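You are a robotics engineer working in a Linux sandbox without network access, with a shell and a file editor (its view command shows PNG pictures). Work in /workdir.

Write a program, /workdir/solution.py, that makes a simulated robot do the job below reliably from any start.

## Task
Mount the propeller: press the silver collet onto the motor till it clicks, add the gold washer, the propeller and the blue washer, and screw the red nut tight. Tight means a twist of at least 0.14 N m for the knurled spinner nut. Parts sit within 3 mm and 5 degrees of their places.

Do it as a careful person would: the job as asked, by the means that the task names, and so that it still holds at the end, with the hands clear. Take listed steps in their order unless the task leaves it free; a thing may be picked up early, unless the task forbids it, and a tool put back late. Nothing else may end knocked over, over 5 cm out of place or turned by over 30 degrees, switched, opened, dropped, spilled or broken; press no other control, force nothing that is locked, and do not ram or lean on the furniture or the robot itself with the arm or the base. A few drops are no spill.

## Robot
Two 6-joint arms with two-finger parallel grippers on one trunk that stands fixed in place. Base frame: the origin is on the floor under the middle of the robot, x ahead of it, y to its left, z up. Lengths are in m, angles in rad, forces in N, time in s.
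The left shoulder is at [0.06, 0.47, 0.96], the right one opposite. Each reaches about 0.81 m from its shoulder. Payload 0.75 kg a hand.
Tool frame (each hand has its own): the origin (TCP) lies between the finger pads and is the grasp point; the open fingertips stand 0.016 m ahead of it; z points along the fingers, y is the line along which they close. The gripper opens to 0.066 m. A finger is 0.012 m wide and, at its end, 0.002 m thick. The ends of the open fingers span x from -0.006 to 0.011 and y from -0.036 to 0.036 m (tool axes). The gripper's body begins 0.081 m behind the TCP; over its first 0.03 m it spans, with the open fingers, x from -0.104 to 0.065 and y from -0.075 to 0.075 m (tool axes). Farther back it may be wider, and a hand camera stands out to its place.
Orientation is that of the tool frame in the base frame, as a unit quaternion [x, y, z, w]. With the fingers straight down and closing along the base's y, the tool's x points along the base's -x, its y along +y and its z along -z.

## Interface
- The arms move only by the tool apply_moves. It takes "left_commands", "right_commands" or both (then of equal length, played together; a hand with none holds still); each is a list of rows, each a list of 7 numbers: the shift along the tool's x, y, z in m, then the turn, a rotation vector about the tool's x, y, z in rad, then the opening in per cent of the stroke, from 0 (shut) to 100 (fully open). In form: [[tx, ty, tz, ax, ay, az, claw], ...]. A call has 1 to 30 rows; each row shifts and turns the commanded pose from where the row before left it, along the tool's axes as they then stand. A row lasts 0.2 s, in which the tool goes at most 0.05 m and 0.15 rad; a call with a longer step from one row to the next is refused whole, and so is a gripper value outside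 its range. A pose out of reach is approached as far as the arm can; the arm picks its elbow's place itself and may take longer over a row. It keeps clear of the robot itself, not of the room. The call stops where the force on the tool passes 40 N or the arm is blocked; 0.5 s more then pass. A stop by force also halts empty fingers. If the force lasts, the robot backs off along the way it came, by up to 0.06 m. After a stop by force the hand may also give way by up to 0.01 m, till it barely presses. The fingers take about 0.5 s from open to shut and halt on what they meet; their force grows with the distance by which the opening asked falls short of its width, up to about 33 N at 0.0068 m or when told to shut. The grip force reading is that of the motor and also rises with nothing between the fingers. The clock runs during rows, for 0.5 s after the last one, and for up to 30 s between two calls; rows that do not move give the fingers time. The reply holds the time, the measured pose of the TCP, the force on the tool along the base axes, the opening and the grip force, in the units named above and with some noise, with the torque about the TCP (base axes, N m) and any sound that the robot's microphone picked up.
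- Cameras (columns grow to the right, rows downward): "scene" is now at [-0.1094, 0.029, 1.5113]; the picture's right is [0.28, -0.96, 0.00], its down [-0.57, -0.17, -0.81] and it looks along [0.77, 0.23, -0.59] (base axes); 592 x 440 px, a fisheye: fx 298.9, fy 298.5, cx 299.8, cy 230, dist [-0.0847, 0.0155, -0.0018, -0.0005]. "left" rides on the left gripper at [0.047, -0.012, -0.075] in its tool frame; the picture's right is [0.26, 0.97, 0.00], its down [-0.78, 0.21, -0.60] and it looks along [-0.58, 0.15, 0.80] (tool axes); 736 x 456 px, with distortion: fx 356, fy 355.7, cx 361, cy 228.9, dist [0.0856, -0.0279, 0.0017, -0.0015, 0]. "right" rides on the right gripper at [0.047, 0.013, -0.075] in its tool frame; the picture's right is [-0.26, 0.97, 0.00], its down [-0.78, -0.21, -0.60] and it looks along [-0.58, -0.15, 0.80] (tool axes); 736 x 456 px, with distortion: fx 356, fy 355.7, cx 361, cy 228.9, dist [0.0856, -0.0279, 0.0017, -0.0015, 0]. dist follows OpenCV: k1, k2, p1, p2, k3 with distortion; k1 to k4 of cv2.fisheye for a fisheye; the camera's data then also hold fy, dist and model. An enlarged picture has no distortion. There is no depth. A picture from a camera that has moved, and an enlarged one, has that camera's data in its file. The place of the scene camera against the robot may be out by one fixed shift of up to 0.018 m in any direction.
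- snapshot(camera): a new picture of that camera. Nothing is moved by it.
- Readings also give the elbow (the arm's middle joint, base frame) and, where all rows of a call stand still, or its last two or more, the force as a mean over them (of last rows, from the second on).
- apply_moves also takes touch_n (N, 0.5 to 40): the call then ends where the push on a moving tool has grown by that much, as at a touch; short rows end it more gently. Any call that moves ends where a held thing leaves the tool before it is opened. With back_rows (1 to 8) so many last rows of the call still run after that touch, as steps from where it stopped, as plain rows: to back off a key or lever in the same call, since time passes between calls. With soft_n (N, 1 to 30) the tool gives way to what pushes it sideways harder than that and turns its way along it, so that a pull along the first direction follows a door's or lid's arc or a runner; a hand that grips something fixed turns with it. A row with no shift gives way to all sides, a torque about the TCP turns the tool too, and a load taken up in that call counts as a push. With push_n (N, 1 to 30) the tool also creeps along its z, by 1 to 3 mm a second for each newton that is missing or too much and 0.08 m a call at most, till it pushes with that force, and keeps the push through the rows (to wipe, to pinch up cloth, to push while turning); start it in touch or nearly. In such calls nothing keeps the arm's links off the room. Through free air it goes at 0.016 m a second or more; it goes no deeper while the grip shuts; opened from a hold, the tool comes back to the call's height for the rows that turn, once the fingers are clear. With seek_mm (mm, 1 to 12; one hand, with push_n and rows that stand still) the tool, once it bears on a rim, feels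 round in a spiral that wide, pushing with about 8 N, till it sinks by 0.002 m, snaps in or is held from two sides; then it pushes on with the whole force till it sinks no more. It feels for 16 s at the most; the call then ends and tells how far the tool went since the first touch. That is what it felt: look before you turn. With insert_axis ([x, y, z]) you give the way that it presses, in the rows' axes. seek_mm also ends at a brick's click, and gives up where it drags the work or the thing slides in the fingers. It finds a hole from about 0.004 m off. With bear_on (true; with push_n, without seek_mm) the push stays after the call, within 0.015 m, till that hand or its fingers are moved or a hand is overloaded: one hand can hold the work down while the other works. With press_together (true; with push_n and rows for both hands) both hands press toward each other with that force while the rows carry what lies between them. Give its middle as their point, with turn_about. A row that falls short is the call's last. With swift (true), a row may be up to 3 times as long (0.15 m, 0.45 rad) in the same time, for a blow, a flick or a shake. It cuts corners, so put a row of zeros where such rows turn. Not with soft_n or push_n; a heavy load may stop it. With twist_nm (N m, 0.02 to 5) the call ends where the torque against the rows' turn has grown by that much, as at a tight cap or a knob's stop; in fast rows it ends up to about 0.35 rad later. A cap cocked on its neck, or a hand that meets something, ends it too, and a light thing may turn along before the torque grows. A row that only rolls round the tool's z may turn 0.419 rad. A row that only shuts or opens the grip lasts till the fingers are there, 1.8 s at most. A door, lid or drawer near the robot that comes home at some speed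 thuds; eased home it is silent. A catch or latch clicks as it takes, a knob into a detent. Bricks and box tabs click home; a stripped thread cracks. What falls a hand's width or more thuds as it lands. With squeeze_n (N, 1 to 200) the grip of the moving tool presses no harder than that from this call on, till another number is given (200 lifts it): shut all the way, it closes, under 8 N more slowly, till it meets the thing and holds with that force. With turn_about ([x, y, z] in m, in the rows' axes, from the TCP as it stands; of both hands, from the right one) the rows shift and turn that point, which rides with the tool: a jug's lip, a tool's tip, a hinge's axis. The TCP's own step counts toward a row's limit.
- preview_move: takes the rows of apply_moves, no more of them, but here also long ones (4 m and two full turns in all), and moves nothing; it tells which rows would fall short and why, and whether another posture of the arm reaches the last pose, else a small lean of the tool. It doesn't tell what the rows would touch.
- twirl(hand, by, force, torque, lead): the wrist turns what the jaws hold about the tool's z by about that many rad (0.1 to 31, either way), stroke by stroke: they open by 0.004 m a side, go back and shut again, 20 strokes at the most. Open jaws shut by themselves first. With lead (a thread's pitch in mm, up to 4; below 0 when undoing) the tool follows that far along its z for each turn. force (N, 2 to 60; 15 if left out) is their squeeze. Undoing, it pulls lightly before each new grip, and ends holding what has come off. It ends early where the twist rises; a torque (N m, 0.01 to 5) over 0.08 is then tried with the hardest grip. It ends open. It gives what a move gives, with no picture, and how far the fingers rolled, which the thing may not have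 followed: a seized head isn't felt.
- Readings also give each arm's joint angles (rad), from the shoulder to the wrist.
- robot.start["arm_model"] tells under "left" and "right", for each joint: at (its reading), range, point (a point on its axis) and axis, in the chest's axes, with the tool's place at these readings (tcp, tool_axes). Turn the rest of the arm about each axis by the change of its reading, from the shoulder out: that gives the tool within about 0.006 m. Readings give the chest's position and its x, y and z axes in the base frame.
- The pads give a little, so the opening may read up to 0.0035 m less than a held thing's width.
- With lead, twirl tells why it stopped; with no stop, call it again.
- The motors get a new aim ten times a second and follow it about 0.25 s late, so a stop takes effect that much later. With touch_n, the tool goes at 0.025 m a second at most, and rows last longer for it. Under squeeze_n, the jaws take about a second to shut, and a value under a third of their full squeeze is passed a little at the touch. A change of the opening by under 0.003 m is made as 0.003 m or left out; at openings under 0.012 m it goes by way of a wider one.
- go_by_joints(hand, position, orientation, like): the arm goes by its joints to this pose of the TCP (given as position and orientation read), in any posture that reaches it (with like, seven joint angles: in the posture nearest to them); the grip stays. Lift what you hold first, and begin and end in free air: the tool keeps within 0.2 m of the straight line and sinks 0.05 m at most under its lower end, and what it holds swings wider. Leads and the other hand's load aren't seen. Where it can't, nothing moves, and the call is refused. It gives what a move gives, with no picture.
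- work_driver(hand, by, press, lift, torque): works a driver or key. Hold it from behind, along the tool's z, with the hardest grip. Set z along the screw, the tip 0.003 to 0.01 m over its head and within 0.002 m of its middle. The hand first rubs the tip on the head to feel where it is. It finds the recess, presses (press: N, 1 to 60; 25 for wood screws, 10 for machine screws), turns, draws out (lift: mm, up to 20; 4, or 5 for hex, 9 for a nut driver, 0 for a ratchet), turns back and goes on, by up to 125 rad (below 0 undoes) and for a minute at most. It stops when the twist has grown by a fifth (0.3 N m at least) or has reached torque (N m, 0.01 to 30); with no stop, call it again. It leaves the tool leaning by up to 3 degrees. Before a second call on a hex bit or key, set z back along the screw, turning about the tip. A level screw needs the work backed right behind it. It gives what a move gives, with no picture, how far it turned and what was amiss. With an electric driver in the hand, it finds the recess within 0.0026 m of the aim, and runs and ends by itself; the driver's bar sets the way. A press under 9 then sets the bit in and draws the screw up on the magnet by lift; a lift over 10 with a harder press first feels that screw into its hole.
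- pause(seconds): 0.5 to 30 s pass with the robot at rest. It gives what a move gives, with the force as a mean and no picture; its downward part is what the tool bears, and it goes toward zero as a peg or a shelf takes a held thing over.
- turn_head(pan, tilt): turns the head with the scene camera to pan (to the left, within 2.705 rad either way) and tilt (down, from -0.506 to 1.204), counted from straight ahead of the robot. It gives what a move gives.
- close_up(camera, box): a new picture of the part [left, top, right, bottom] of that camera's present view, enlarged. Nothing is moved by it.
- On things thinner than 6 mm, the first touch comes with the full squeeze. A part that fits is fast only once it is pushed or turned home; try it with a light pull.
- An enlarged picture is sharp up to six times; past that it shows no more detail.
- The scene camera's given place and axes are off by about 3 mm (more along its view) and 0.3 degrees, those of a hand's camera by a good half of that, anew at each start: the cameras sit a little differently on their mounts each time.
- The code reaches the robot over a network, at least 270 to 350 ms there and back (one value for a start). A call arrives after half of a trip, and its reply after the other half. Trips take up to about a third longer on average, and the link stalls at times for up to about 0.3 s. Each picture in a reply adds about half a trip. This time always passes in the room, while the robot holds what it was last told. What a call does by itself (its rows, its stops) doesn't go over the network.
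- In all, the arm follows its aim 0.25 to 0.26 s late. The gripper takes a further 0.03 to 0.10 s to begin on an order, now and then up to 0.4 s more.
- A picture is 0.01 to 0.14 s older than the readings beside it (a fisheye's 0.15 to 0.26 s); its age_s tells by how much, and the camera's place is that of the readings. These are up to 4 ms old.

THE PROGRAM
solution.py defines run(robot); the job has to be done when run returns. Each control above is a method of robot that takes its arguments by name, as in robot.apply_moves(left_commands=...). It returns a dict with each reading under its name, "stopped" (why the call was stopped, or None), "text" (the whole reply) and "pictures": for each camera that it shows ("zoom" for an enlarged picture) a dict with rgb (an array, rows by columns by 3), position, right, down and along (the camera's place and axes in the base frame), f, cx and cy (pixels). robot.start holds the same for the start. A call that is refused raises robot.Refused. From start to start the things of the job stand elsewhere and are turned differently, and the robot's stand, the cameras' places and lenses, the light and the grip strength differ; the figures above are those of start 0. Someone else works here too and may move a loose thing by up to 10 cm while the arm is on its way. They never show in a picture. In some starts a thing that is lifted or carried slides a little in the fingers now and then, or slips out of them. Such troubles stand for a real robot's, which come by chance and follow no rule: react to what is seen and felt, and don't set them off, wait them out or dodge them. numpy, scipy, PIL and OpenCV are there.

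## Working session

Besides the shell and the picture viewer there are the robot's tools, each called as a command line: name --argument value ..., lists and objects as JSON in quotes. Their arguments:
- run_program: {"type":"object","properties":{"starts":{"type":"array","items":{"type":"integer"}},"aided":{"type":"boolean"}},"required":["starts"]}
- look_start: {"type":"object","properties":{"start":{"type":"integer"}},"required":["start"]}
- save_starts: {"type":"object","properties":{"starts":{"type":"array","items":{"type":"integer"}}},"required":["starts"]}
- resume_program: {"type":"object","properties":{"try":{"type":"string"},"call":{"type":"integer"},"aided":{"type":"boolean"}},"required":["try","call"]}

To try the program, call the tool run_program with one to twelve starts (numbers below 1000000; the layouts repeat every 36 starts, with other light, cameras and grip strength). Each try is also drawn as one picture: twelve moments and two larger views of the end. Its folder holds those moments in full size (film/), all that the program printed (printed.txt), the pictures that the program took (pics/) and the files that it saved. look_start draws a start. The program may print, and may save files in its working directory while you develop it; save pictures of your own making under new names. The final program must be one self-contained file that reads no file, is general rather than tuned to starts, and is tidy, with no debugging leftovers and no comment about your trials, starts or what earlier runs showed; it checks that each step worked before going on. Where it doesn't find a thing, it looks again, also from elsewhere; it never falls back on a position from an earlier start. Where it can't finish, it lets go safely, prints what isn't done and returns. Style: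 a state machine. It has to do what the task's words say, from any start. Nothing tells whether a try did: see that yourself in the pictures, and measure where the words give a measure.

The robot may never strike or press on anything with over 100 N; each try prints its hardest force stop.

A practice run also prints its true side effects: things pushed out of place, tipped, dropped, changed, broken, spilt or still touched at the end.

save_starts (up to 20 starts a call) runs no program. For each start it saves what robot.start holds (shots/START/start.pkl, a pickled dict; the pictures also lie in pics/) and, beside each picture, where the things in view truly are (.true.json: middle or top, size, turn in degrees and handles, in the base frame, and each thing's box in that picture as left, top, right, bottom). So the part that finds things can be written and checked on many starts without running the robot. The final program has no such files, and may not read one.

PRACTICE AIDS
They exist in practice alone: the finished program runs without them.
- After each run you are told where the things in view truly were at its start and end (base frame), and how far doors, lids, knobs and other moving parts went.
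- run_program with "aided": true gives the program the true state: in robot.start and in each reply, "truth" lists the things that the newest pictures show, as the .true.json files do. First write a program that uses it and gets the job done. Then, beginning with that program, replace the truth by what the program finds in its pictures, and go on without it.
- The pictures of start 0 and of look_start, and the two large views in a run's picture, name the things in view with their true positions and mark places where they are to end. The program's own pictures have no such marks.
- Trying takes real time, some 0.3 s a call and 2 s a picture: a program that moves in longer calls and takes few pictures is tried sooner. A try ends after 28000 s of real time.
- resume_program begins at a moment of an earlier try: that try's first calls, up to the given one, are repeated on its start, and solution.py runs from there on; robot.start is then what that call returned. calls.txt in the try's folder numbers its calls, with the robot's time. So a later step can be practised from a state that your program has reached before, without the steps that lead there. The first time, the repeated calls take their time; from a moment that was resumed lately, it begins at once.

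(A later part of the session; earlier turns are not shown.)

```bash
cd /workdir; cat src/80_job.py
```

```text
# ---------------------------------------------------------------- the job

ORDER = (COLLET, GOLD, PROPELLER, BLUE, NUT)
BOSS_TOP, SHAFT_TIP = 102 * MM, 118 * MM
STUD_TIP = BOSS_TOP + COLLET.height
SEATS = dict(zip(ORDER, BOSS_TOP + np.array([0, 5, 18, 30, 35]) * MM))
TIPS = {shape: SHAFT_TIP if shape is COLLET else STUD_TIP for shape in ORDER}
HOVER = 22 * MM
# Tool poses for calibrating the left arm (x, y, z, lean, roll); mirrored for the right one.
CALIBRATION = ((0.33, 0.30, 1.07, 0.0, -0.5), (0.36, 0.08, 1.06, 0.3, 0.6),
               (0.43, -0.02, 1.07, 0.55, -0.9), (0.47, 0.22, 1.05, 0.5, -2.0))
# Where, from the motor, the hand cameras look for a part that the head camera does not show.
SWEEP_SPOTS = ((0.09, 0.0), (-0.06, -0.08), (-0.06, 0.08), (0.0, -0.18), (0.0, 0.2),
               (-0.05, -0.34), (-0.05, 0.34), (0.12, -0.2), (0.12, 0.2))
MOST_VISITS = 15


class State(enum.Enum):
    CALIBRATE = enum.auto()
    SURVEY = enum.auto()
    INSPECT = enum.auto()
    SWEEP = enum.auto()
    CHOOSE = enum.auto()
    PICK = enum.auto()
    SET_DOWN = enum.auto()
    ALIGN = enum.auto()
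    SEAT = enum.auto()
    PRESS = enum.auto()
    ENGAGE = enum.auto()
    RELEASE = enum.auto()
    CHECK = enum.auto()
    REACH = enum.auto()
    SCREW = enum.auto()
    TIGHTEN = enum.auto()
    RECOVER = enum.auto()
    GIVE_UP = enum.auto()
    DONE = enum.auto()


class Job:
    """The state machine.  Each state is a method that returns the next state."""

    def __init__(self, robot):
        self.robot = robot
        self.arms = [Arm(robot, side) for side in ("left", "right")]
        self.eyes = Eyes(robot)
        self.motor = self.block = None
        # By part: its pose on the bench, the poses at which it may lie, its pose on the motor.
        self.loose, self.leads, self.mounted = {}, collections.defaultdict(list), {}
        # The part in work; `grasp` is the tool's pose in its frame for as long as it is carried.
        self.part = self.planner = self.plan = self.grasp = None
        self.failures, self.misses = [], 0
        self.clicked = self.tight = False
        self.wrench = self.nut = None
        self.visits = collections.Counter()

    def run(self, state=State.CALIBRATE):
        while state is not State.DONE:
            self.visits[state, len(self.mounted)] += 1
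            if self.tries(state) > MOST_VISITS:
                state = State.GIVE_UP
            state = self.step(state)

    def step(self, state):
        try:
            return getattr(self, state.name.lower())()
        except (Interrupted, self.robot.Refused) as trouble:
            print(f"{state.name} was interrupted: {trouble}")
            return State.DONE if state is State.GIVE_UP else State.RECOVER

    def tries(self, state):
        return self.visits[state, len(self.mounted)]

    # ---- shared helpers

    @property
    def wanted(self):
        return [shape for shape in ORDER if shape not in self.mounted]

    @property
    def stack(self):
        return [(MOTOR, self.motor), *self.mounted.items()]

    def room(self, without=None):
        guessed = [(shape, leads[0][0]) for shape, leads in self.leads.items() if leads]
        things = [*self.mounted.items(), *self.loose.items(), *guessed]
        if self.nut is not None:
            things.append((NUT, self.nut))
        return Room(self.motor, self.block, [t for t in things if t[0] is not without])

    def on_motor(self, height):
        return shifted(self.motor, height * UP)

    def go(self, arm, angles):
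        """Take the arm to these joint angles, once the other one is out of the way."""
        self.park(*(other for other in self.arms if other is not arm))
        load = None if self.grasp is None else apply(inverse(self.grasp), bulk(self.part))[::3]
        arm.travel(self.room().route(arm, angles, load))

    def park(self, *arms):
        for arm in arms:
            if not arm.parked:
                arm.travel([arm.home] if self.motor is None else self.room().route(arm, arm.home))

    # ---- finding things

    def calibrate(self):
        """Find out where the cameras and the hands truly are, and where the motor stands."""
        self.park(*self.arms)
        self.eyes.survey()
        bench, shots = self.eyes.map, []
        for arm in self.arms:
            for x, y, z, lean, roll in CALIBRATION:
                position = np.array([x, y * arm.outward, z])
                heading = np.arctan2(*(position - arm.shoulder)[1::-1])
                roll = roll * arm.outward + 0.4 * np.sin(2 * (self.tries(State.CALIBRATE) - 1))
                arm.travel([solve(arm.shoulder, frame(position) @ spin(2, heading)
                                  @ spin(1, np.pi - lean) @ spin(2, roll))])
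                view = self.eyes.snapshot(arm.side)
                angles = solve(arm.shoulder, view.pose @ inverse(arm.model.mount))
                matches = bench.place(view, True)
                if matches:
                    shots.append((arm.model, angles, view.pose, matches[0], rays_to(bench.camera, matches[1])))
            self.park(arm)
        if any(sum(shot[0] is arm.model for shot in shots) < 2 for arm in self.arms):
            return State.CALIBRATE
        correction, poses = calibrate(bench.camera, [arm.model for arm in self.arms], shots)
        self.eyes.correct_head(correction)
        for (model, angles, *_), pose in zip(shots, poses):
            model.sightings.append((angles, pose))
        bench = self.eyes.map
        spots = grid(np.arange(0.26, 0.62, 2 * MM), np.arange(-0.32, 0.45, 2 * MM))
        fits = [fit(bench.tiles, MOTOR, pose, leeway((2, 2, 0.01), 0))
                for pose in search(bench.top, MOTOR, spots, 2)]
        fits = [found for found in fits if found.convincing]
        if not fits:
            return State.CALIBRATE
        self.motor = max(fits, key=lambda found: found.score).pose
        return self.take_stock()

    def survey(self):
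        self.park(*self.arms)
        self.eyes.survey()
        return self.take_stock()

    def take_stock(self):
        """Keep the parts that the new map shows unmoved, and search it for the others."""
        bench = self.eyes.map
        spots = self.motor[:2, 3] + grid(np.arange(-0.2, 0.15, 2 * MM), np.arange(-0.42, 0.42, 2 * MM))
        for shape in self.wanted:
            pose = self.loose.pop(shape, None)
            if pose is not None and fit(bench.tiles, shape, pose, leeway(0.7, 1.5), self.stack).convincing:
                self.loose[shape] = pose
            else:
                self.leads[shape] = self.leads_in(bench.top, bench.tiles, shape, spots)
        return State.INSPECT

    def leads_in(self, top, views, shape, spots):
        """Poses at which the part may lie, the likeliest first, each with a view that shows it."""
        spots = spots[norm(spots - self.motor[:2, 3]) > 26 * MM]
        leads = []
        for pose in search(top, shape, spots, 12 if shape is COLLET else 3):
            found = fit(views, shape, pose, leeway((2, 2, 0.01), (4, 4, 5)), self.stack)
            alone = look_up(top, top.colour("wood"), halo(top, shape, found.pose)).mean()
            failed = sum(norm(tool[:3, 3] - found.pose[:3, 3]) < 25 * MM for tool in self.failures)
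            view = min(views, key=lambda v: v.off_centre(pose[:3, 3]))
            leads.append((found.score * (0.5 + alone ** 2) * 0.7 ** failed, found.pose, view))
        leads.sort(key=lambda lead: -lead[0])
        return [(pose, view) for promise, pose, view in leads[:7] if promise > 0.15 * leads[0][0]]

    def look_at(self, point, seen_from, without=None):
        """Bring a hand camera to see the point from another side; gives that arm, or None."""
        arm, angles = viewpoint(self.arms, self.room(without), point, seen_from)
        if arm:
            arm.opening = FULL_OPENING
            self.go(arm, angles)
        return arm

    def identify(self, shape):
        """Look closely at each lead, until one of them is surely the part; gives the best fit."""
        best = Fit(np.eye(4))
        while self.leads[shape] and best.score < 0.14:
            pose, view = self.leads[shape].pop(0)
            middle = apply(pose, shape.middle)
            arm = self.look_at(middle, view.eye, shape)
            if arm:
                views = [view, self.eyes.from_hand(arm, middle, 0.14)]
                found = triangulate(views, shape, pose, self.motor, self.stack)
                best = max(best, found, key=lambda f: f.score)
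        return best

    def inspect(self):
        for shape in self.wanted:
            found = self.identify(shape)
            if found.score > 0.09:
                self.loose[shape], self.leads[shape] = levelled(found.pose), []
                if shape is BLUE and found.pose[2, 3] > BENCH_Z + 14 * MM:
                    self.block = find_block(self.eyes.map.top, found.pose)
        if self.wanted[0] in self.loose:
            self.misses = 0
            return State.CHOOSE
        self.misses += 1
        return State.CHECK if self.misses % 5 == 1 else State.SWEEP

    def sweep(self):
        """Search one more stretch of the bench with a hand camera."""
        shape = self.wanted[0]
        offset = SWEEP_SPOTS[(self.tries(State.SWEEP) - 1) % len(SWEEP_SPOTS)]
        point = self.motor[:3, 3] + (*offset, 0)
        arm = self.look_at(point, self.eyes.wide.eye)
        if arm:
            top = self.eyes.around_hand(arm).from_above(point[:2] - 0.2, (500, 500), 0.8 * MM)
            spots = point[:2] + grid(span(0.13, 2 * MM), span(0.13, 2 * MM))
            self.leads[shape] = self.leads_in(top, [top], shape, spots)[:2]
        return State.INSPECT

    # ---- moving a part

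    def nut_in_the_way(self):
        """Whether the nut lies on the propeller, or where the mounted blades will cover it."""
        if NUT not in self.loose:
            return False
        nut = apply(self.loose[NUT], NUT.skin[0])
        return (cdist(nut, apply(self.loose[PROPELLER], bulk(PROPELLER))).min() < 6 * MM
                or norm(nut.mean(0) - self.motor[:3, 3]) < 0.1)

    def plan_for(self, shape, aside=False):
        """Plan to mount the part, or just to lay it aside; tells whether there is a way."""
        self.part, pose = shape, self.loose[shape]
        self.planner = Planner(self.arms, shape, self.on_motor(SEATS[shape]), TIPS[shape] + HOVER - SEATS[shape],
                               self.room(shape), self.eyes.wide.eye, self.failures)
        self.plan = Plan(np.inf) if aside else self.planner.direct(pose)
        if self.plan.cost > RELAY_COST:
            relayed = self.planner.by_relay(pose, free_rests(self.eyes.map.top, self.planner.room, shape))
            self.plan = min(self.plan, relayed, key=lambda plan: plan.cost)
        return self.plan.arm is not None

    def choose(self):
        shape = self.wanted[0]
        if shape is PROPELLER and self.nut_in_the_way() and self.plan_for(NUT, aside=True):
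            return State.PICK
        if self.plan_for(shape):
            return State.PICK
        del self.loose[shape]
        return State.SURVEY

    def pick(self):
        arm, shape, pose = self.plan.arm, self.part, self.plan.origin
        out = way_out(pose, self.planner.room)
        arm.opening = self.plan.grip.opening
        self.go(arm, arm.model.angles(shifted(pose @ self.plan.grasp, out)))
        view = self.eyes.from_hand(arm, apply(pose, shape.middle), 0.09)
        found = fit([view], shape, pose, leeway((1.5, 1.5, 0.7), 1.5), self.stack)
        del self.loose[shape]
        target = found.pose @ self.plan.grasp
        self.failures.append(target)
        if not found.convincing:
            return State.SURVEY
        arm.glide(shifted(target, 0.35 * out))
        arm.settle(shifted(target, 0.35 * out), 1.5 * MM, 4 * MM)
        arm.glide(shifted(target, 1.0 * MM * UP), 4 * MM)
        arm.settle(target, 1.2 * MM, 1.6 * MM)
        arm.grip(0)
        if arm.width > self.plan.grip.width + 0.8 * MM:
            # The fingers have caught the wider step below their place.
            arm.grip(self.plan.grip.opening)
            arm.settle(shifted(target, 2.5 * MM * found.pose[:3, 2]), 1.0 * MM, 1.6 * MM)
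            arm.grip(0)
        if self.holding():
            arm.glide(shifted(arm.pose, out))
        if not self.holding():
            return State.RECOVER
        self.failures.pop()
        self.grasp = self.plan.grasp
        return State.ALIGN if self.plan.relay is None else State.SET_DOWN

    def holding(self):
        return self.plan.grip.fits(self.plan.arm.width)

    def held_pose(self):
        return self.plan.arm.pose @ inverse(self.grasp)

    def measure_grasp(self):
        """Look at the part in the fingers; tells whether it was seen there."""
        if not self.holding():
            raise Interrupted("the part has slipped out")
        arm, shape = self.plan.arm, self.part
        views = [self.eyes.from_hand(arm, apply(self.held_pose(), shape.middle), 0.09),
                 self.eyes.from_head(apply(self.held_pose(), shape.middle), arm)]
        found = in_fingers(views, shape, self.held_pose(), arm.pose, self.stack)
        if found.support > 0.1:
            self.grasp = inverse(found.pose) @ arm.pose
        return found.support > 0.1

    def set_down(self):
        """Lay the part on the bench: where it was planned, or on any free spot, or where it was."""
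        plan, arm = self.plan, self.plan.arm
        choices = ([] if plan.relay is None else [plan.relay],
                   free_rests(self.eyes.map.top, self.planner.room, self.part))
        rest = plan.origin
        for rests in choices:
            landing = self.planner.landing(plan, self.grasp, rests)
            if landing is not None:
                rest = landing
                break
        self.go(arm, arm.model.angles(shifted(rest @ self.grasp, LIFT * UP)))
        self.measure_grasp()
        arm.glide(shifted(rest @ self.grasp, 8 * MM * UP))
        arm.glide(shifted(rest @ self.grasp, -1.5 * MM * UP), 2 * MM)
        arm.push(-3, self.held_pose()[:3, 3])
        self.grasp = None
        arm.withdraw(plan.grip.opening)
        return State.SURVEY

    # ---- putting it on the motor

    def tool_for(self, height):
        """The tool's pose that holds the part upright on the motor's axis at this height."""
        heading = self.held_pose()[:3, 0]
        return self.on_motor(height) @ spin(2, np.arctan2(heading[1], heading[0])) @ self.grasp

    def height(self):
        return self.held_pose()[2, 3] - BENCH_Z

    def align(self):
        """Bring the part over the motor, from the side that suits, and see how it is held."""
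        arm, grip, room, before = self.plan.arm, self.plan.grip, self.room(), self.grasp
        costs = self.planner.mounting(arm, self.grasp)
        if self.part is PROPELLER:
            for pose in self.loose.values():
                gaps = [norm((apply(self.motor @ turn, BLADES) - pose[:3, 3])[:, :2]).min() for turn in AROUND]
                costs = costs + np.maximum(3 - np.array(gaps) / 0.04, 0) ** 2
        tools = self.planner.seat @ AROUND @ self.grasp
        _, index = cheapest(costs, lambda k: tightness(10 * MM + room.clearance(
            arm, arm.model.angles(tools[k][None]), grip.width, grip.opening)[0]))
        if index is None:
            return State.SET_DOWN
        self.go(arm, arm.model.angles(shifted(tools[index], self.planner.rise * UP)))
        if not self.measure_grasp():
            return State.SET_DOWN
        swing = angle_between(before[2, :3], self.grasp[2, :3])
        return State.ALIGN if swing > 8 * DEG else State.SEAT

    def is_on(self):
        """Whether the held part is upright on the motor's axis, and down over its tip."""
        pose = self.held_pose()
        return (self.height() < TIPS[self.part] - 2 * MM and norm((pose - self.motor)[:2, 3]) < 4.5 * MM
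                and angle_between(pose[:3, 2], UP) < 10 * DEG)

    def seat(self):
        """Feel the part onto the shaft or the stud, and down as far as it goes."""
        arm, shape, tip = self.plan.arm, self.part, TIPS[self.part]
        arm.heard = ""
        arm.glide(self.tool_for(tip + 8 * MM), 4 * MM)
        arm.settle(self.tool_for(tip + 7 * MM), 1.1 * MM, 5 * MM)
        arm.seek()
        if not self.is_on():
            return self.lift_off()
        if shape is NUT:
            return State.ENGAGE
        # A ring that tips over in the fingers also lets the hand sink, so it has to be seen.
        if shape is not COLLET and not ((self.measure_grasp() or self.tries(State.SEAT) > 2) and self.is_on()):
            return self.lift_off()
        for _ in range(2):
            if self.height() > SEATS[shape] + 5 * MM and self.holding():
                arm.glide(self.tool_for(self.height()), afresh=True)
                arm.seek()
        return State.PRESS if shape is COLLET else State.RELEASE

    def lift_off(self):
        """Draw the part up from the motor, to try once more."""
        arm = self.plan.arm
        arm.glide(shifted(arm.pose, (TIPS[self.part] + 12 * MM - self.height()) * UP), 4 * MM, afresh=True)
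        return State.SET_DOWN if self.tries(State.SEAT) % 4 == 0 else State.ALIGN

    def is_fast(self):
        """Whether the held part stays where it is under a light pull."""
        arm, before = self.plan.arm, self.held_pose()[:3, 3]
        arm.push(6, before)
        fast = self.held_pose()[2, 3] - before[2] < 2.5 * MM
        arm.push(0, before)
        return fast

    def press(self):
        """Press the collet down, harder and harder, until it clicks."""
        arm = self.plan.arm
        arm.glide(self.tool_for(self.height() - MM), afresh=True)
        for force in (8, 13, 17, 21, 25, 29, 33):
            if "snap" in arm.heard or arm.push(-force, self.held_pose()[:3, 3]):
                break
        arm.push(0, self.held_pose()[:3, 3])
        self.clicked = "snap" in arm.heard or "click" in arm.heard or self.is_fast()
        return State.RELEASE if self.clicked else self.lift_off()

    def engage(self):
        """Turn the nut, lightly pressed on, as far as this grasp allows, so that its thread takes."""
        arm, grip = self.plan.arm, self.plan.grip
        axis = frame(self.held_pose()[:3, 3])
        turns = axis @ spin(2, -np.arange(0, 100, 4) * DEG) @ inverse(axis)
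        upright = shifted(self.tool_for(self.height() - 3 * MM), (axis - self.motor)[:3, 3] * (1, 1, 0))
        path = arm.model.angles(turns @ upright)
        easy = arm.model.room(path) > min(arm.model.room(path[0]), 0.02)
        easy &= self.room().clearance(arm, path, grip.width, grip.opening) > 0
        easy[1:] &= np.abs(np.diff(path, axis=0)).max(1) < 15 * DEG
        easy[0] = True
        arm.command(arm.aims_for(path[np.cumprod(easy) > 0], True))
        return State.RELEASE

    def release(self):
        self.plan.arm.regain()
        self.grasp = None
        self.plan.arm.withdraw(self.plan.grip.opening)
        return State.CHECK

    def seat_of(self, shape):
        """Where the part belongs, given how high the one below it was seen to sit."""
        below = ORDER[ORDER.index(shape) - 1]
        lift = self.mounted[below][2, 3] - BENCH_Z - SEATS[below] if below in self.mounted else 0
        return self.on_motor(SEATS[shape] + lift)

    def check(self):
        """See whether the next part sits on the motor: from the head and, in doubt, from a hand."""
        shape = self.wanted[0]
        seat, rise = self.seat_of(shape), TIPS[shape] - SEATS[shape]
        middle = apply(seat, shape.middle)
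        self.park(*self.arms)
        views = [self.eyes.from_head(middle)]
        found = on_axis(views, shape, seat, rise, self.stack)
        if not found.convincing and self.tries(State.CHECK) % 2 == 0:
            arm = self.look_at(middle, views[0].eye)
            views = [self.eyes.from_hand(arm, middle)] if arm else views
            found = on_axis(views, shape, seat, rise, self.stack)
        self.nut = None
        if not found.convincing:
            return State.SURVEY
        self.loose.pop(shape, None)
        self.leads[shape] = []
        seated = (found.pose[2, 3] - seat[2, 3] < (3.5 if shape is NUT else 2.5) * MM
                  and angle_between(found.pose[:3, 2], UP) < 5 * DEG)
        if shape is NUT and not (seated and self.tight):
            self.nut, self.tight = self.on_motor(found.pose[2, 3] - BENCH_Z), False
            return State.REACH
        if not seated or not self.clicked:
            self.loose[shape] = found.pose
            return State.CHOOSE
        self.mounted[shape] = found.pose
        self.failures.clear()
        print(f"The {shape.name} is mounted.")
        if self.wanted:
            return State.SURVEY
        self.park(*self.arms)
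        return State.DONE

    # ---- screwing the nut down

    def reach(self):
        """Choose how to turn the nut, and put the open fingers round it."""
        swept = [(PROPELLER, self.mounted[PROPELLER] @ turn) for turn in AROUND[:18:2]]
        self.wrench = Wrench.best(self.arms, Room(self.motor, None, swept), self.seat_of(NUT))
        if self.wrench is None:
            return State.GIVE_UP
        arm, angles = self.wrench.arm, self.wrench.angles(self.nut, 0.0)
        arm.opening = Wrench.OPENING + 9 * MM
        self.go(arm, arm.raised(angles, 60 * MM))
        arm.travel([angles], speed=0.2)
        arm.settle(self.nut @ self.wrench.grasp, 2 * MM, 2.5 * MM)
        return State.SCREW if self.measure_nut() else State.RECOVER

    def measure_nut(self):
        """Look at the nut between the open fingers; tells whether it was seen there."""
        arm, middle = self.wrench.arm, apply(self.nut, NUT.middle)
        views = [self.eyes.from_hand(arm, middle, 0.09), self.eyes.from_head(middle, arm)]
        found = on_axis(views, NUT, self.seat_of(NUT), STUD_TIP - SEATS[NUT], self.stack)
        if found.convincing:
            self.nut = self.on_motor(found.pose[2, 3] - BENCH_Z)
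        return found.convincing

    def thread_left(self):
        return self.nut[2, 3] - self.seat_of(NUT)[2, 3]

    def screw(self):
        """Run the nut down in whole strokes with a light grip, until it is near its seat."""
        wrench = self.wrench
        advance = PITCH * wrench.sweep / (2 * np.pi)
        strokes = int(min(self.thread_left() - 2.6 * MM, 3 * PITCH) / advance)
        if strokes < 1:
            return State.TIGHTEN
        for _ in range(strokes):
            wrench.take(10)
            wrench.move(self.nut, wrench.sweep)
            self.nut = shifted(self.nut, -advance * UP)
            wrench.back(self.nut)
        return State.SCREW if self.measure_nut() else State.RECOVER

    def tighten(self):
        """Turn on in pieces until the nut holds back; then grip anew and measure the twist."""
        wrench, held_back = self.wrench, False
        coarse_steps = np.linspace(0, wrench.sweep, int(wrench.sweep / (27 * DEG)) + 2)[1:]
        wrench.tare(self.nut)
        for _ in range(int((self.thread_left() / PITCH + 1) * 2 * np.pi / wrench.sweep) + 4):
            proving = held_back
            twist, held_back = wrench.wring(self.nut, FINE_STEPS if proving else coarse_steps)
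            if proving and twist > TWIST:
                print(f"The nut withstands a twist of {twist:.2f} N m.")
                self.tight = True
                wrench.arm.withdraw(Wrench.OPENING + 9 * MM)
                return State.CHECK
            lowered = min(PITCH * wrench.done / (2 * np.pi), max(self.thread_left(), 0))
            self.nut = shifted(self.nut, -lowered * UP)
            wrench.back(self.nut)
        return State.SCREW if self.measure_nut() else State.RECOVER

    # ---- when something goes wrong

    def recover(self):
        """Go on with the part if it is still in the fingers; else get clear and look again."""
        if self.grasp is not None:
            arm = self.plan.arm
            arm.grip(0)
            on_shaft = norm((self.held_pose() - self.motor)[:2, 3]) < 3 * MM and self.height() < TIPS[self.part]
            if self.holding() and not on_shaft:
                arm.travel([arm.raised(arm.angles, 25 * MM)], speed=0.25)
                mounts = self.plan.relay is None and self.tries(State.RECOVER) % 3 > 0
                return State.ALIGN if mounts else State.SET_DOWN
            self.grasp = None
        for arm in self.arms:
            if not arm.parked:
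                arm.withdraw(min(max(arm.opening, arm.width + 12 * MM), FULL_OPENING))
        return State.CALIBRATE if self.motor is None else State.CHECK

    def give_up(self):
        print("Not mounted:", ", ".join(shape.name for shape in self.wanted))
        if self.grasp is not None and self.holding():
            self.set_down()
        self.grasp = None
        self.recover()
        self.park(*self.arms)
        return State.DONE


def run(robot):
    Job(robot).run()
```

```bash
cd /workdir; cat src/55_arm.py src/75_wrench.py src/70_plan.py
```

```text
# ---------------------------------------------------------------- moving an arm

FULL_OPENING = 66 * MM
# How far each joint yields to one newton metre.
GIVE = np.array([0.2, 0.19, 0.2, 0.65, 0.6, 2.0]) * DEG


def softness(angles):
    """Each joint's sag under gravity and its play from friction, at (a stack of) joint angles."""
    load = 0.72 * np.sin(angles[..., 1:2]) + 0.44 * np.sin(angles[..., 1:2] + angles[..., 2:3]) + 0.03
    sag = np.array([0, 0, -0.45, 0, 0, 0]) + load * np.array([0, -1.25, 0, 0, 0, 0])
    play = np.array([0.12, 0.15, 0.35, 0.1, 0.2, 0.08]) + np.abs(load) * np.array([0, 0.6, 0, 0, 0, 0])
    return sag * DEG, play * DEG


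class Interrupted(Exception):
    """A move did not get to its end."""


class Arm:
    """One arm: its readings, the joint angles that it is commanded to, and its moves.

    A soft joint rests short of its command by its sag under gravity, and by its play against
    the way it came.  Moves add both to the command.
    """

    def __init__(self, robot, side):
        self.robot, self.side = robot, side
        start = robot.start
        self.outward = 1 if side == "left" else -1
        self.shoulder = np.array(start["chest position"]) + (0.06, 0.47 * self.outward, 0.0)
        mount = inverse(self.read_pose(start)) @ View.of(start["pictures"][side]).pose
        self.model = ArmModel(self.shoulder, mount)
        self.heard = ""
        self.note(start)
        self.aim, self.opening = None, FULL_OPENING
        self.home = solve(self.shoulder, frame((0.25, 0.58 * self.outward, 1.12)) @ spin(1, np.pi))

    def read_pose(self, reply):
        return frame(reply[self.side + "_position"],
                     Rotation.from_quat(reply[self.side + "_orientation"]).as_matrix())

    def note(self, reply):
        self.reply = reply
        self.angles = solve(self.shoulder, self.read_pose(reply))
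        self.width = reply[self.side + "_gripper_width"]
        self.heard += str(reply.get("heard", ""))

    @property
    def pose(self):
        return self.model.tool(self.angles)

    @property
    def parked(self):
        return np.abs(self.angles - self.home).max() < 0.1

    def raised(self, angles, height):
        """The same posture with the whole arm swung up at the shoulder, by so much at the hand."""
        reach = norm((forward(self.shoulder, angles)[:3, 3] - self.shoulder)[:2])
        return angles - height / reach * np.eye(6)[1]

    def send(self, steps, **options):
        rows = np.c_[steps, np.full(len(steps), 100 * self.opening / FULL_OPENING)]
        self.note(self.robot.apply_moves(**{self.side + "_commands": rows.tolist()}, **options))
        return self.reply["stopped"]

    def regain(self):
        """Set the commanded pose outright, where it is in doubt."""
        if self.aim is None:
            aim = self.angles + softness(self.angles)[0]
            pose = forward(self.shoulder, aim)
            quaternion = Rotation.from_matrix(pose[:3, :3]).as_quat()
            self.note(self.robot.go_by_joints(
                hand=self.side, position=pose[:3, 3].tolist(), orientation=quaternion.tolist(),
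                like=list(self.reply[self.side + "_joint angles"])))
            self.aim = aim

    def command(self, aims, **options):
        """Command the joints through these angles; tells why it stopped, if so."""
        aims = np.vstack([np.linspace(start, end, self.rows_for(start, end, 1.0) + 1)[1:]
                          for start, end in zip([self.aim, *aims], aims)])
        for first in range(0, len(aims), 30):
            chunk = np.vstack([self.aim, aims[first:first + 30]])
            poses = forward(self.shoulder, chunk)
            steps = inverse(poses[:-1]) @ poses[1:]
            stopped = self.send(np.c_[steps[:, :3, 3], rotvec(steps[:, :3, :3])], **options)
            self.aim = None if stopped else chunk[-1]
            if stopped:
                return stopped
        return None

    def aims_for(self, path, afresh, dwell=1):
        """The commands that take the joints through the angles of the path.

        Unless it starts afresh, a joint that goes on the way it came keeps the lead that it has.
        """
        if self.model.room(path).min() < min(self.model.room(self.angles), 0) - 0.12:
            raise Interrupted("the pose is out of reach")
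        self.regain()
        path = np.vstack([self.angles, path])
        steps = np.diff(path, axis=0)
        way = np.sign(steps) * (np.abs(steps).sum(0) > 0.03 * DEG)
        way = np.vstack([way[:1], way])
        sag, play = softness(path)
        most = play[0] + 0.6 * DEG
        lead = np.clip(self.aim - self.angles - sag[0], -most, most) * (not afresh)
        aims = path + sag + np.where((way == 0) | (way * lead > play), lead, way * play)
        return np.vstack([aims, *[aims[-1]] * dwell])

    def follow(self, path, afresh=False, dwell=1):
        stopped = self.command(self.aims_for(path, afresh, dwell))
        if stopped:
            raise Interrupted(stopped)

    def rows_for(self, start, end, speed):
        """How many rows a move in joint space needs at this share of the top speed."""
        poses = forward(self.shoulder, np.linspace(start, end, 13))
        steps = inverse(poses[:-1]) @ poses[1:]
        need = max(norm(steps[:, :3, 3]).max() / 0.045, norm(rotvec(steps[:, :3, :3])).max() / 0.14)
        return max(1, int(np.ceil(12 * need / speed)))

    def travel(self, waypoints, speed=0.55):
        """Go through the waypoints, straight in joint space."""
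        path = []
        for start, end in zip([self.angles, *waypoints], waypoints):
            count = self.rows_for(start, end, speed) + 1
            t = np.arange(1, count + 1) / count
            share = t - 0.4 * np.sin(2 * np.pi * t) / (2 * np.pi)
            path.extend(start + share[:, None] * (end - start))
        self.follow(np.array(path), afresh=True)
        if np.abs(self.angles - path[-1]).max() > 5 * DEG:
            self.aim = None
            raise Interrupted("the arm fell short")

    def glide(self, target, step=6 * MM, afresh=False):
        """Go along the straight line to the target pose."""
        start = self.pose
        change = difference(target, start)
        count = max(1, int(np.ceil(max(norm(change[:3]) / step, norm(change[3:]) / 0.05))))
        poses = np.array([nudged(start, change * k / count) for k in range(1, count + 1)])
        self.follow(self.model.angles(poses), afresh)

    def settle(self, target, sideways, upward, tries=5):
        """Creep up to the target pose in small corrections."""
        for _ in range(tries):
            pose = self.pose
            error = difference(target, pose)
            level = abs(error[2]) < upward
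            if level and norm(error[:2]) < sideways and norm(error[3:]) < 1.5 * DEG:
                break
            error[2] *= not level
            moved = self.model.tool(self.angles + 1e-4 * np.eye(6))
            weights = 1 / np.r_[0.2 * MM, 0.2 * MM, 0.8 * MM, [0.5 * DEG] * 3]
            rows = np.array([difference(p, pose) for p in moved]).T / 1e-4 * weights[:, None]
            ease = np.array([0.5, 0.01 if level else 0.5, 0.5, 0.3, 0.3, 0.5]) * DEG
            step = np.linalg.solve(rows.T @ rows + np.diag(ease ** -2), rows.T @ (error * weights))
            self.follow(self.angles + 0.8 * step[None], dwell=0)

    def seek(self):
        """Go down and feel round, till what the hand holds has slipped on and sinks no more."""
        self.regain()
        lower = self.model.angles(shifted(self.pose, -10 * MM * UP))
        step = inverse(forward(self.shoulder, self.angles)) @ forward(self.shoulder, lower)
        self.aim = None
        self.send(np.zeros((2, 6)), push_n=6, seek_mm=6, insert_axis=unit(step[:3, 3]).tolist())

    def push(self, force, point):
        """Bear straight up (below zero: down) at the point, by the joints' springs alone."""
        self.regain()
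        moved = self.model.tool(self.angles + 1e-4 * np.eye(6)) @ inverse(self.pose)
        torques = force * (moved[:, 2] @ np.r_[point, 1] - point[2]) / 1e-4
        sag, play = softness(self.angles)
        aim = self.angles + sag + GIVE * torques + play * np.tanh(torques / 0.3)
        return self.command(np.linspace(self.aim, aim, 5)[[1, 2, 3, 4, 4]])

    def grip(self, opening, squeeze=200):
        self.opening = opening
        if self.send(np.zeros((1, 6)), squeeze_n=squeeze):
            self.aim = None

    def withdraw(self, opening):
        """Open the fingers so far, and draw them up and away."""
        self.grip(opening)
        self.travel([self.raised(self.angles, 55 * MM)], speed=0.25)


# ---------------------------------------------------------------- turning the nut

PITCH = 1.25 * MM
# The nut has to take 0.14 N m.  The twist is reckoned from the motors, hence the margin.
TWIST = 0.2
FINE_STEPS = np.arange(1, 7) * 6 * DEG


class Wrench:
    """An arm that turns the nut by strokes: clockwise with shut fingers, and back with open ones.

    The hand goes round the nut at a lean, as it seldom reaches straight above it.  The fingers
    pinch at `grasp` (the tool's pose in the frame of the nut) when a stroke begins.
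    """

    OPENING = 41 * MM

    def __init__(self, arm, grasp, sweep):
        self.arm, self.grasp, self.sweep = arm, grasp, sweep
        self.done, self.droop, self.friction = 0.0, np.zeros(3), 0.0

    @classmethod
    def best(cls, arms, room, nut):
        """The wrench with the longest easy stroke and the most upright hand; or None."""
        step, best, most = 5 * DEG, None, 0.0
        turns = spin(2, np.arange(72) * step)
        for arm, grip in itertools.product(arms, grips(range(-50, 51, 10), (10, 30, 0))):
            tools = nut @ turns @ grip.pose
            angles, higher = arm.model.angles(tools), arm.model.angles(shifted(tools, 15 * MM * UP))
            easy = np.minimum(arm.model.room(angles), arm.model.room(higher)) > 0.12
            easy &= np.abs(np.roll(angles, 1, 0) - angles).max(1) < 3 * step
            if easy.sum() * step <= most:
                continue
            easy[easy] = room.clearance(arm, angles[easy], grip.width, grip.opening) > 5 * MM
            runs = np.cumprod([np.roll(easy, k) for k in range(72)], 0).sum(0)
            sweep = (runs.max() - 1) * step
            if sweep * np.cos(grip.lean) > most:
                most = sweep * np.cos(grip.lean)
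                best = cls(arm, turns[runs.argmax()] @ grip.pose, sweep)
        return best

    def angles(self, nut, turn):
        """The joint angles at so far into the stroke."""
        return self.arm.model.angles(shifted(nut @ spin(2, -turn) @ self.grasp, self.droop))

    def move(self, nut, end):
        """Go round the nut to so far into the stroke."""
        count = max(int(np.ceil(abs(end - self.done) / 0.125)), 2)
        self.arm.follow(self.angles(nut, np.linspace(self.done, end, count + 1)[1:]), afresh=True)
        self.done = end

    def take(self, squeeze):
        self.arm.grip(0, squeeze)
        if abs(self.arm.width - 2 * NUT.radius) > 6 * MM:
            raise Interrupted("the fingers missed the nut")

    def back(self, nut):
        """Open and go back to where a stroke begins, learning how far the hand droops there."""
        self.arm.grip(self.OPENING)
        self.move(nut, 0.0)
        error = (nut @ self.grasp - self.arm.pose)[:3, 3]
        self.droop = np.clip(self.droop + (0.3, 0.3, 0.5) * error, -8 * MM, 8 * MM)

    def torque(self):
        """The torque about the nut's axis that holds the hand back, with the joints' friction."""
        reply, side = self.arm.reply, self.arm.side
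        lever = -self.arm.pose[:3, :3] @ PINCH
        return reply[side + "_wrist_torque"][2] + np.cross(lever, reply[side + "_ft_force"])[2]

    def tare(self, nut):
        """Measure the joints' friction in a short stroke with open fingers."""
        torques = []
        for end in FINE_STEPS[1:5]:
            self.move(nut, end)
            torques.append(self.torque())
        self.friction = np.median(torques)
        self.back(nut)

    def wring(self, nut, ends):
        """Turn with the full grip, piece by piece, until the nut takes the twist or the fingers
        begin to roll off it.  Gives the last twist, and whether the nut held back."""
        self.take(200)
        centre = apply(self.arm.pose, PINCH)
        for end in ends:
            self.move(nut, end)
            twist = self.torque() - self.friction
            if twist > TWIST or norm((apply(self.arm.pose, PINCH) - centre)[:2]) > 5 * MM:
                return twist, True
        return twist, False


# ---------------------------------------------------------------- planning grasps

AROUND = spin(2, np.arange(0, 360, 10) * DEG)
LIFT = 40 * MM
RELAY_COST = 6.0
BETWEEN_ARMS = np.array([0.36, 0.0])
# The poses in which a part is set down.
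LAID = {COLLET: RESTING[COLLET][::2], GOLD: RESTING[GOLD][::2], PROPELLER: RESTING[PROPELLER][::10],
        BLUE: RESTING[BLUE], NUT: [np.eye(4), *lying(NUT, 104, 14 * MM, range(0, 360, 24))]}


@dataclass(frozen=True)
class Grip:
    """The fingers pinch a part at this height on its axis, leaning from that axis by `lean`.
    They stay back from their usual depth by `shallow`, or go deeper if that is below zero."""

    height: float
    lean: float
    width: float
    cost: float
    shallow: float = 0.0

    @property
    def opening(self):
        return self.width + 12 * MM

    @property
    def mounts(self):
        return abs(self.lean) < 57 * DEG

    @property
    def pose(self):
        """The tool's pose in the part's frame."""
        return frame(self.height * UP) @ spin(1, np.pi - self.lean) @ frame(-PINCH - self.shallow * UP)

    def fits(self, width):
        """Whether fingers that have shut to this width may be holding the part."""
        return 0.5 * self.width < width < self.width + 6 * MM


def grips(leans, *stations):
    """Grips at each of the leans (degrees), for stations of height, width (mm), cost and shallow."""
    return [Grip(height * MM, lean * DEG, width * MM, cost, sum(shallow) * MM)
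            for height, width, cost, *shallow in stations for lean in leans]


STEEP = range(-55, 56, 5)
SIDELONG = [side * lean for side in (-1, 1) for lean in range(60, 141, 10)]
GRIPS = {
    COLLET: grips(STEEP, (15, 12, 0), (15, 12, 2, 2), (26, 7.7, 3, 1.5)) + grips(
        SIDELONG, (16, 12, 0), (16, 12, 1.5, 2), (2.5, 17, 1.5), (26, 7.7, 1, 1.5), (37, 7.7, 2, 2.2)),
    GOLD: grips(STEEP, (8.5, 28, 0), (12, 28, 1)) + grips(SIDELONG, (6.5, 28, 0, -3)),
    PROPELLER: grips(STEEP, (9, 22, 0)),
    BLUE: grips(STEEP, (4, 24, 0), (7, 24, 2)),
    NUT: (grips(STEEP, (8.5, 30, 0, -3.5), (8.5, 30, 0.4), (12, 30, 1))
          + grips(SIDELONG, (7.5, 30, 0, -4), (8, 30, 0.6))),
}


@dataclass
class Plan:
    """How a part that rests at `origin` is grasped, and where it is set down first, if at all."""

    cost: float
    arm: Arm = None
    grip: Grip = None
    grasp: np.ndarray = None
    origin: np.ndarray = None
    relay: np.ndarray = None


def strain(arm, tools):
    """The cost of coming near the joints' limits at these poses; infinite beyond them."""
    room = arm.model.room(arm.model.angles(tools))
    return np.where(room > -0.05, 1.5 * np.maximum(1 - room / 0.3, 0) ** 2 + 12 * (room < 0), np.inf)


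def tightness(gap):
    """The cost of passing something so closely."""
    return np.where(gap > -3 * MM, np.maximum(2 - gap / (3 * MM), 0) ** 2 + 10 * (gap < 0.5 * MM), np.inf)


def cheapest(costs, surcharge, limit=2000):
    """The least of cost plus surcharge, and its index; surcharges are worked out only as needed."""
    best, choice = np.inf, None
    for flat in np.argsort(costs, axis=None)[:limit]:
        index = np.unravel_index(flat, costs.shape)
        if costs[index] >= best:
            break
        total = costs[index] + surcharge(*index)
        if total < best:
            best, choice = total, index
    return best, choice


def levelled(pose):
    """The same pose of a turned part, with its y axis level if it lies on its side."""
    if not lies_down(pose):
        return pose
    y = unit(np.cross(UP, pose[:3, 2]))
    return frame(pose[:3, 3], np.array([np.cross(y, pose[:3, 2]), y, pose[:3, 2]]).T)


def way_out(pose, room):
    """The shift that lifts a part clear: upward, and away from the motor if that is near."""
    away = (pose[:3, 3] - room.motor) * (1, 1, 0)
    return LIFT * unit(UP + 0.5 * unit(away) * (15 * MM < norm(away) < 65 * MM))


class Planner:
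    """Chooses how one part gets from where it lies to its seat on the motor.

    It shuns tool poses like those at which a pick has failed.
    """

    def __init__(self, arms, shape, seat, rise, room, head, failures):
        self.arms, self.shape, self.room, self.head = arms, shape, room, head
        self.seat, self.rise, self.failures = seat, rise, failures
        self.grips = GRIPS[shape]
        self.openings = np.array([grip.opening for grip in self.grips])
        self.own_costs = np.array([grip.cost for grip in self.grips])
        self.mount_costs = np.array([[self.mounting(arm, grip.pose).min() if grip.mounts else np.inf
                                      for grip in self.grips] for arm in arms])

    def mounting(self, arm, grasp):
        """The cost of seating the part with this grasp, for each way round the motor."""
        tools = self.seat @ AROUND @ grasp
        cost = (strain(arm, tools) + strain(arm, shifted(tools, self.rise * UP))) / 2
        if self.shape is NUT:
            onward = [np.roll(cost, k) for k in range(1, 10)]
            cost = np.mean(onward[:3], 0) / 2 + np.minimum(onward, 3).mean(0) / 2 + cost / 2
        sight = self.seat[:3, 3] + FAR_SIGHT_LINE[:, 0] * unit(self.head - self.seat[:3, 3])
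        hidden = body_gap(in_frames(tools, sight)).min(-1) < 8 * MM
        slant = angle_between((grasp @ arm.model.mount)[:3, 2], -UP)
        return cost + (slant / (60 * DEG)) ** 2 * (0.5 + hidden) + 0.3 * hidden

    def grasps(self, pose):
        """The tool's poses in the part's frame, by grip and by turn about the part's axis."""
        if self.shape is PROPELLER or lies_down(pose):
            offsets = np.array([0, -10, 10, -22, 22, -35, 35] * 2)
            turns, costs = spin(2, (offsets + np.repeat([0, 180], 7)) * DEG), (offsets / 25) ** 2
        else:
            turns, costs = AROUND, np.zeros(len(AROUND))
        return turns @ np.array([grip.pose for grip in self.grips])[:, None], costs

    def holding(self, pose):
        """The cost of holding the part where it rests, by arm, grip and turn, were nothing near."""
        grasps, costs = self.grasps(pose)
        tools = pose @ grasps
        lifted = shifted(tools, way_out(pose, self.room))
        low = np.array([self.room.above_bench(t, opening) for t, opening in zip(tools, self.openings)])
        costs = costs + tightness(low) + self.own_costs[:, None]
        for failed in self.failures:
            offset = inverse(failed) @ tools
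            similar = np.trace(offset[..., :3, :3], axis1=-2, axis2=-1) > 1 + 2 * np.cos(20 * DEG)
            costs = costs + 2 * (similar & (norm(offset[..., :3, 3]) < 15 * MM))
        return np.array([costs + (strain(arm, tools) + strain(arm, lifted)) / 2 for arm in self.arms])

    def crowding(self, pose, arm, grip, grasp):
        """What things nearby add to that cost."""
        tool = pose @ grasp
        tools = shifted(tool, np.outer([0, 0.3, 1], way_out(pose, self.room)))
        gap = self.room.clearance(arm, arm.model.angles(tools), grip.width, grip.opening).min()
        return tightness(gap) - tightness(self.room.above_bench(tool, grip.opening))

    def pick(self, pose, onward):
        """The best grasp of the resting part, given the cost of going on with each arm and grip."""
        grasps = self.grasps(pose)[0]
        cost, index = cheapest(self.holding(pose) + onward[..., None], lambda a, g, t: self.crowding(
            pose, self.arms[a], self.grips[g], grasps[g, t]))
        if index is None:
            return Plan(np.inf)
        return Plan(cost, self.arms[index[0]], self.grips[index[1]], grasps[index[1:]], pose)

    def direct(self, pose):
        poses = [pose]
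        if self.shape is GOLD and lies_down(pose):
            poses.append(pose @ frame(GOLD.height * UP) @ spin(1, np.pi))
        return min((self.pick(p, self.mount_costs) for p in poses), key=lambda plan: plan.cost)

    def haul(self, start, end):
        """The cost of carrying the part between two resting poses: far, or high over the motor."""
        way = np.linspace(start[:2, 3], end[:2, 3], 20)
        passing = norm(way - self.room.motor[:2]).min() < min(0.1, norm(way[0] - self.room.motor[:2]) - 5 * MM)
        return 4 * norm(way[-1] - way[0]) + 1.5 * passing

    def by_relay(self, pose, rests):
        """A plan that first moves the part to one of the resting poses."""
        if not rests:
            return Plan(np.inf)
        holds = [self.holding(rest).min(-1) for rest in rests]
        onward = np.array([hold + (hold + self.mount_costs).min() + self.haul(pose, rest)
                           for hold, rest in zip(holds, rests)])
        plan = self.pick(pose, onward.min(0))
        if plan.arm is None:
            return plan
        a, g = self.arms.index(plan.arm), self.grips.index(plan.grip)
        only = np.full(self.mount_costs.shape, np.inf)
        only[a, g] = 0
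        cost, index = cheapest(onward[:, a, g], lambda r: self.pick(rests[r], only).cost
                               + self.direct(rests[r]).cost + self.haul(pose, rests[r]) - onward[r, a, g], 40)
        if index is None:
            return Plan(np.inf)
        plan.cost += cost - onward[:, a, g].min()
        plan.relay = rests[index[0]]
        return plan

    def landing(self, plan, grasp, rests):
        """The resting pose at which the part, as it is held, is best set down; or None."""
        if not rests:
            return None
        poses = np.array(rests)[:, None] @ AROUND[::18 if self.shape is PROPELLER else 1]
        tools = poses @ grasp
        low = self.room.above_bench(tools, plan.grip.opening) + 2 * MM
        costs = tightness(low) + strain(plan.arm, tools) + strain(plan.arm, shifted(tools, LIFT * UP))
        costs += np.array([[self.haul(plan.origin, rest)] for rest in rests])
        _, index = cheapest(costs, lambda r, t: tightness(5 * MM + self.room.clearance(
            plan.arm, plan.arm.model.angles(tools[r, t][None]), plan.grip.width, plan.grip.opening)[0]))
        return None if index is None else poses[index]


def free_rests(top, room, shape):
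    """Poses in which the part could be set down on bare bench, well away from everything."""
    spots = room.motor[:2] + grid(np.arange(-0.11, 0.06, 0.02), np.arange(-0.34, 0.35, 0.02))
    spots = np.c_[spots, np.full(len(spots), BENCH_Z)]
    bare = cv2.blur((top.colour("wood") > 0.2).astype(np.float32), (7, 7)) > 0.3
    space = cv2.distanceTransform(bare.astype(np.uint8), cv2.DIST_L2, 3) * MM
    gaps = np.minimum(look_up(top, space, spots)[0], cdist(spots[:, :2], room.points[::3, :2]).min(1))
    merit = np.minimum(gaps, 0.06) - 0.15 * norm(spots[:, :2] - BETWEEN_ARMS)
    merit[(norm(spots - room.motor) < 0.11) | (gaps < 0.03)] = -np.inf
    rests = []
    for _ in range(8):
        if merit.max() == -np.inf:
            break
        spot = spots[merit.argmax()]
        merit[norm(spots - spot) < 0.065] = -np.inf
        rests += [shifted(pose, spot) for pose in LAID[shape]
                  if look_up(top, space, apply(pose, bulk(shape)), spot[None]).min() > 8 * MM]
    return rests


def viewpoint(arms, room, point, seen_from):
    """An arm and joint angles for a close look at the point, from another side than before."""
    leans = spin(1, np.pi - np.arange(-60, 21, 10) * DEG)
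    tools, costs = [], []
    for arm in arms:
        ahead = apply(arm.model.mount, 0.19 * UP)
        tools.append(frame(point) @ AROUND[::2, None] @ leans @ frame(-ahead))
        towards = (tools[-1] @ arm.model.mount)[..., :3, 3] - point
        costs.append(strain(arm, tools[-1]) + (angle_between(towards, UP) / (35 * DEG)) ** 2
                     + np.maximum(2.5 - angle_between(towards, seen_from - point) / (20 * DEG), 0) ** 2
                     + 0.1 * np.abs(arm.model.angles(tools[-1]) - arm.angles).sum(-1) + 0.5 * arm.parked)

    def obstruction(a, *index):
        arm, tool = arms[a], tools[a][index]
        sight = np.linspace(point, apply(tool, arm.model.mount[:3, 3]), 25)[4:]
        gap = room.clearance(arm, arm.model.angles(tool[None]), 0, FULL_OPENING)[0]
        return tightness(gap - 18 * MM) + max(3 - cdist(sight, room.points).min() / (7 * MM), 0) ** 2

    _, index = cheapest(np.array(costs), obstruction)
    if index is None:
        return None, None
    return arms[index[0]], arms[index[0]].model.angles(tools[index[0]][index[1:]])
```

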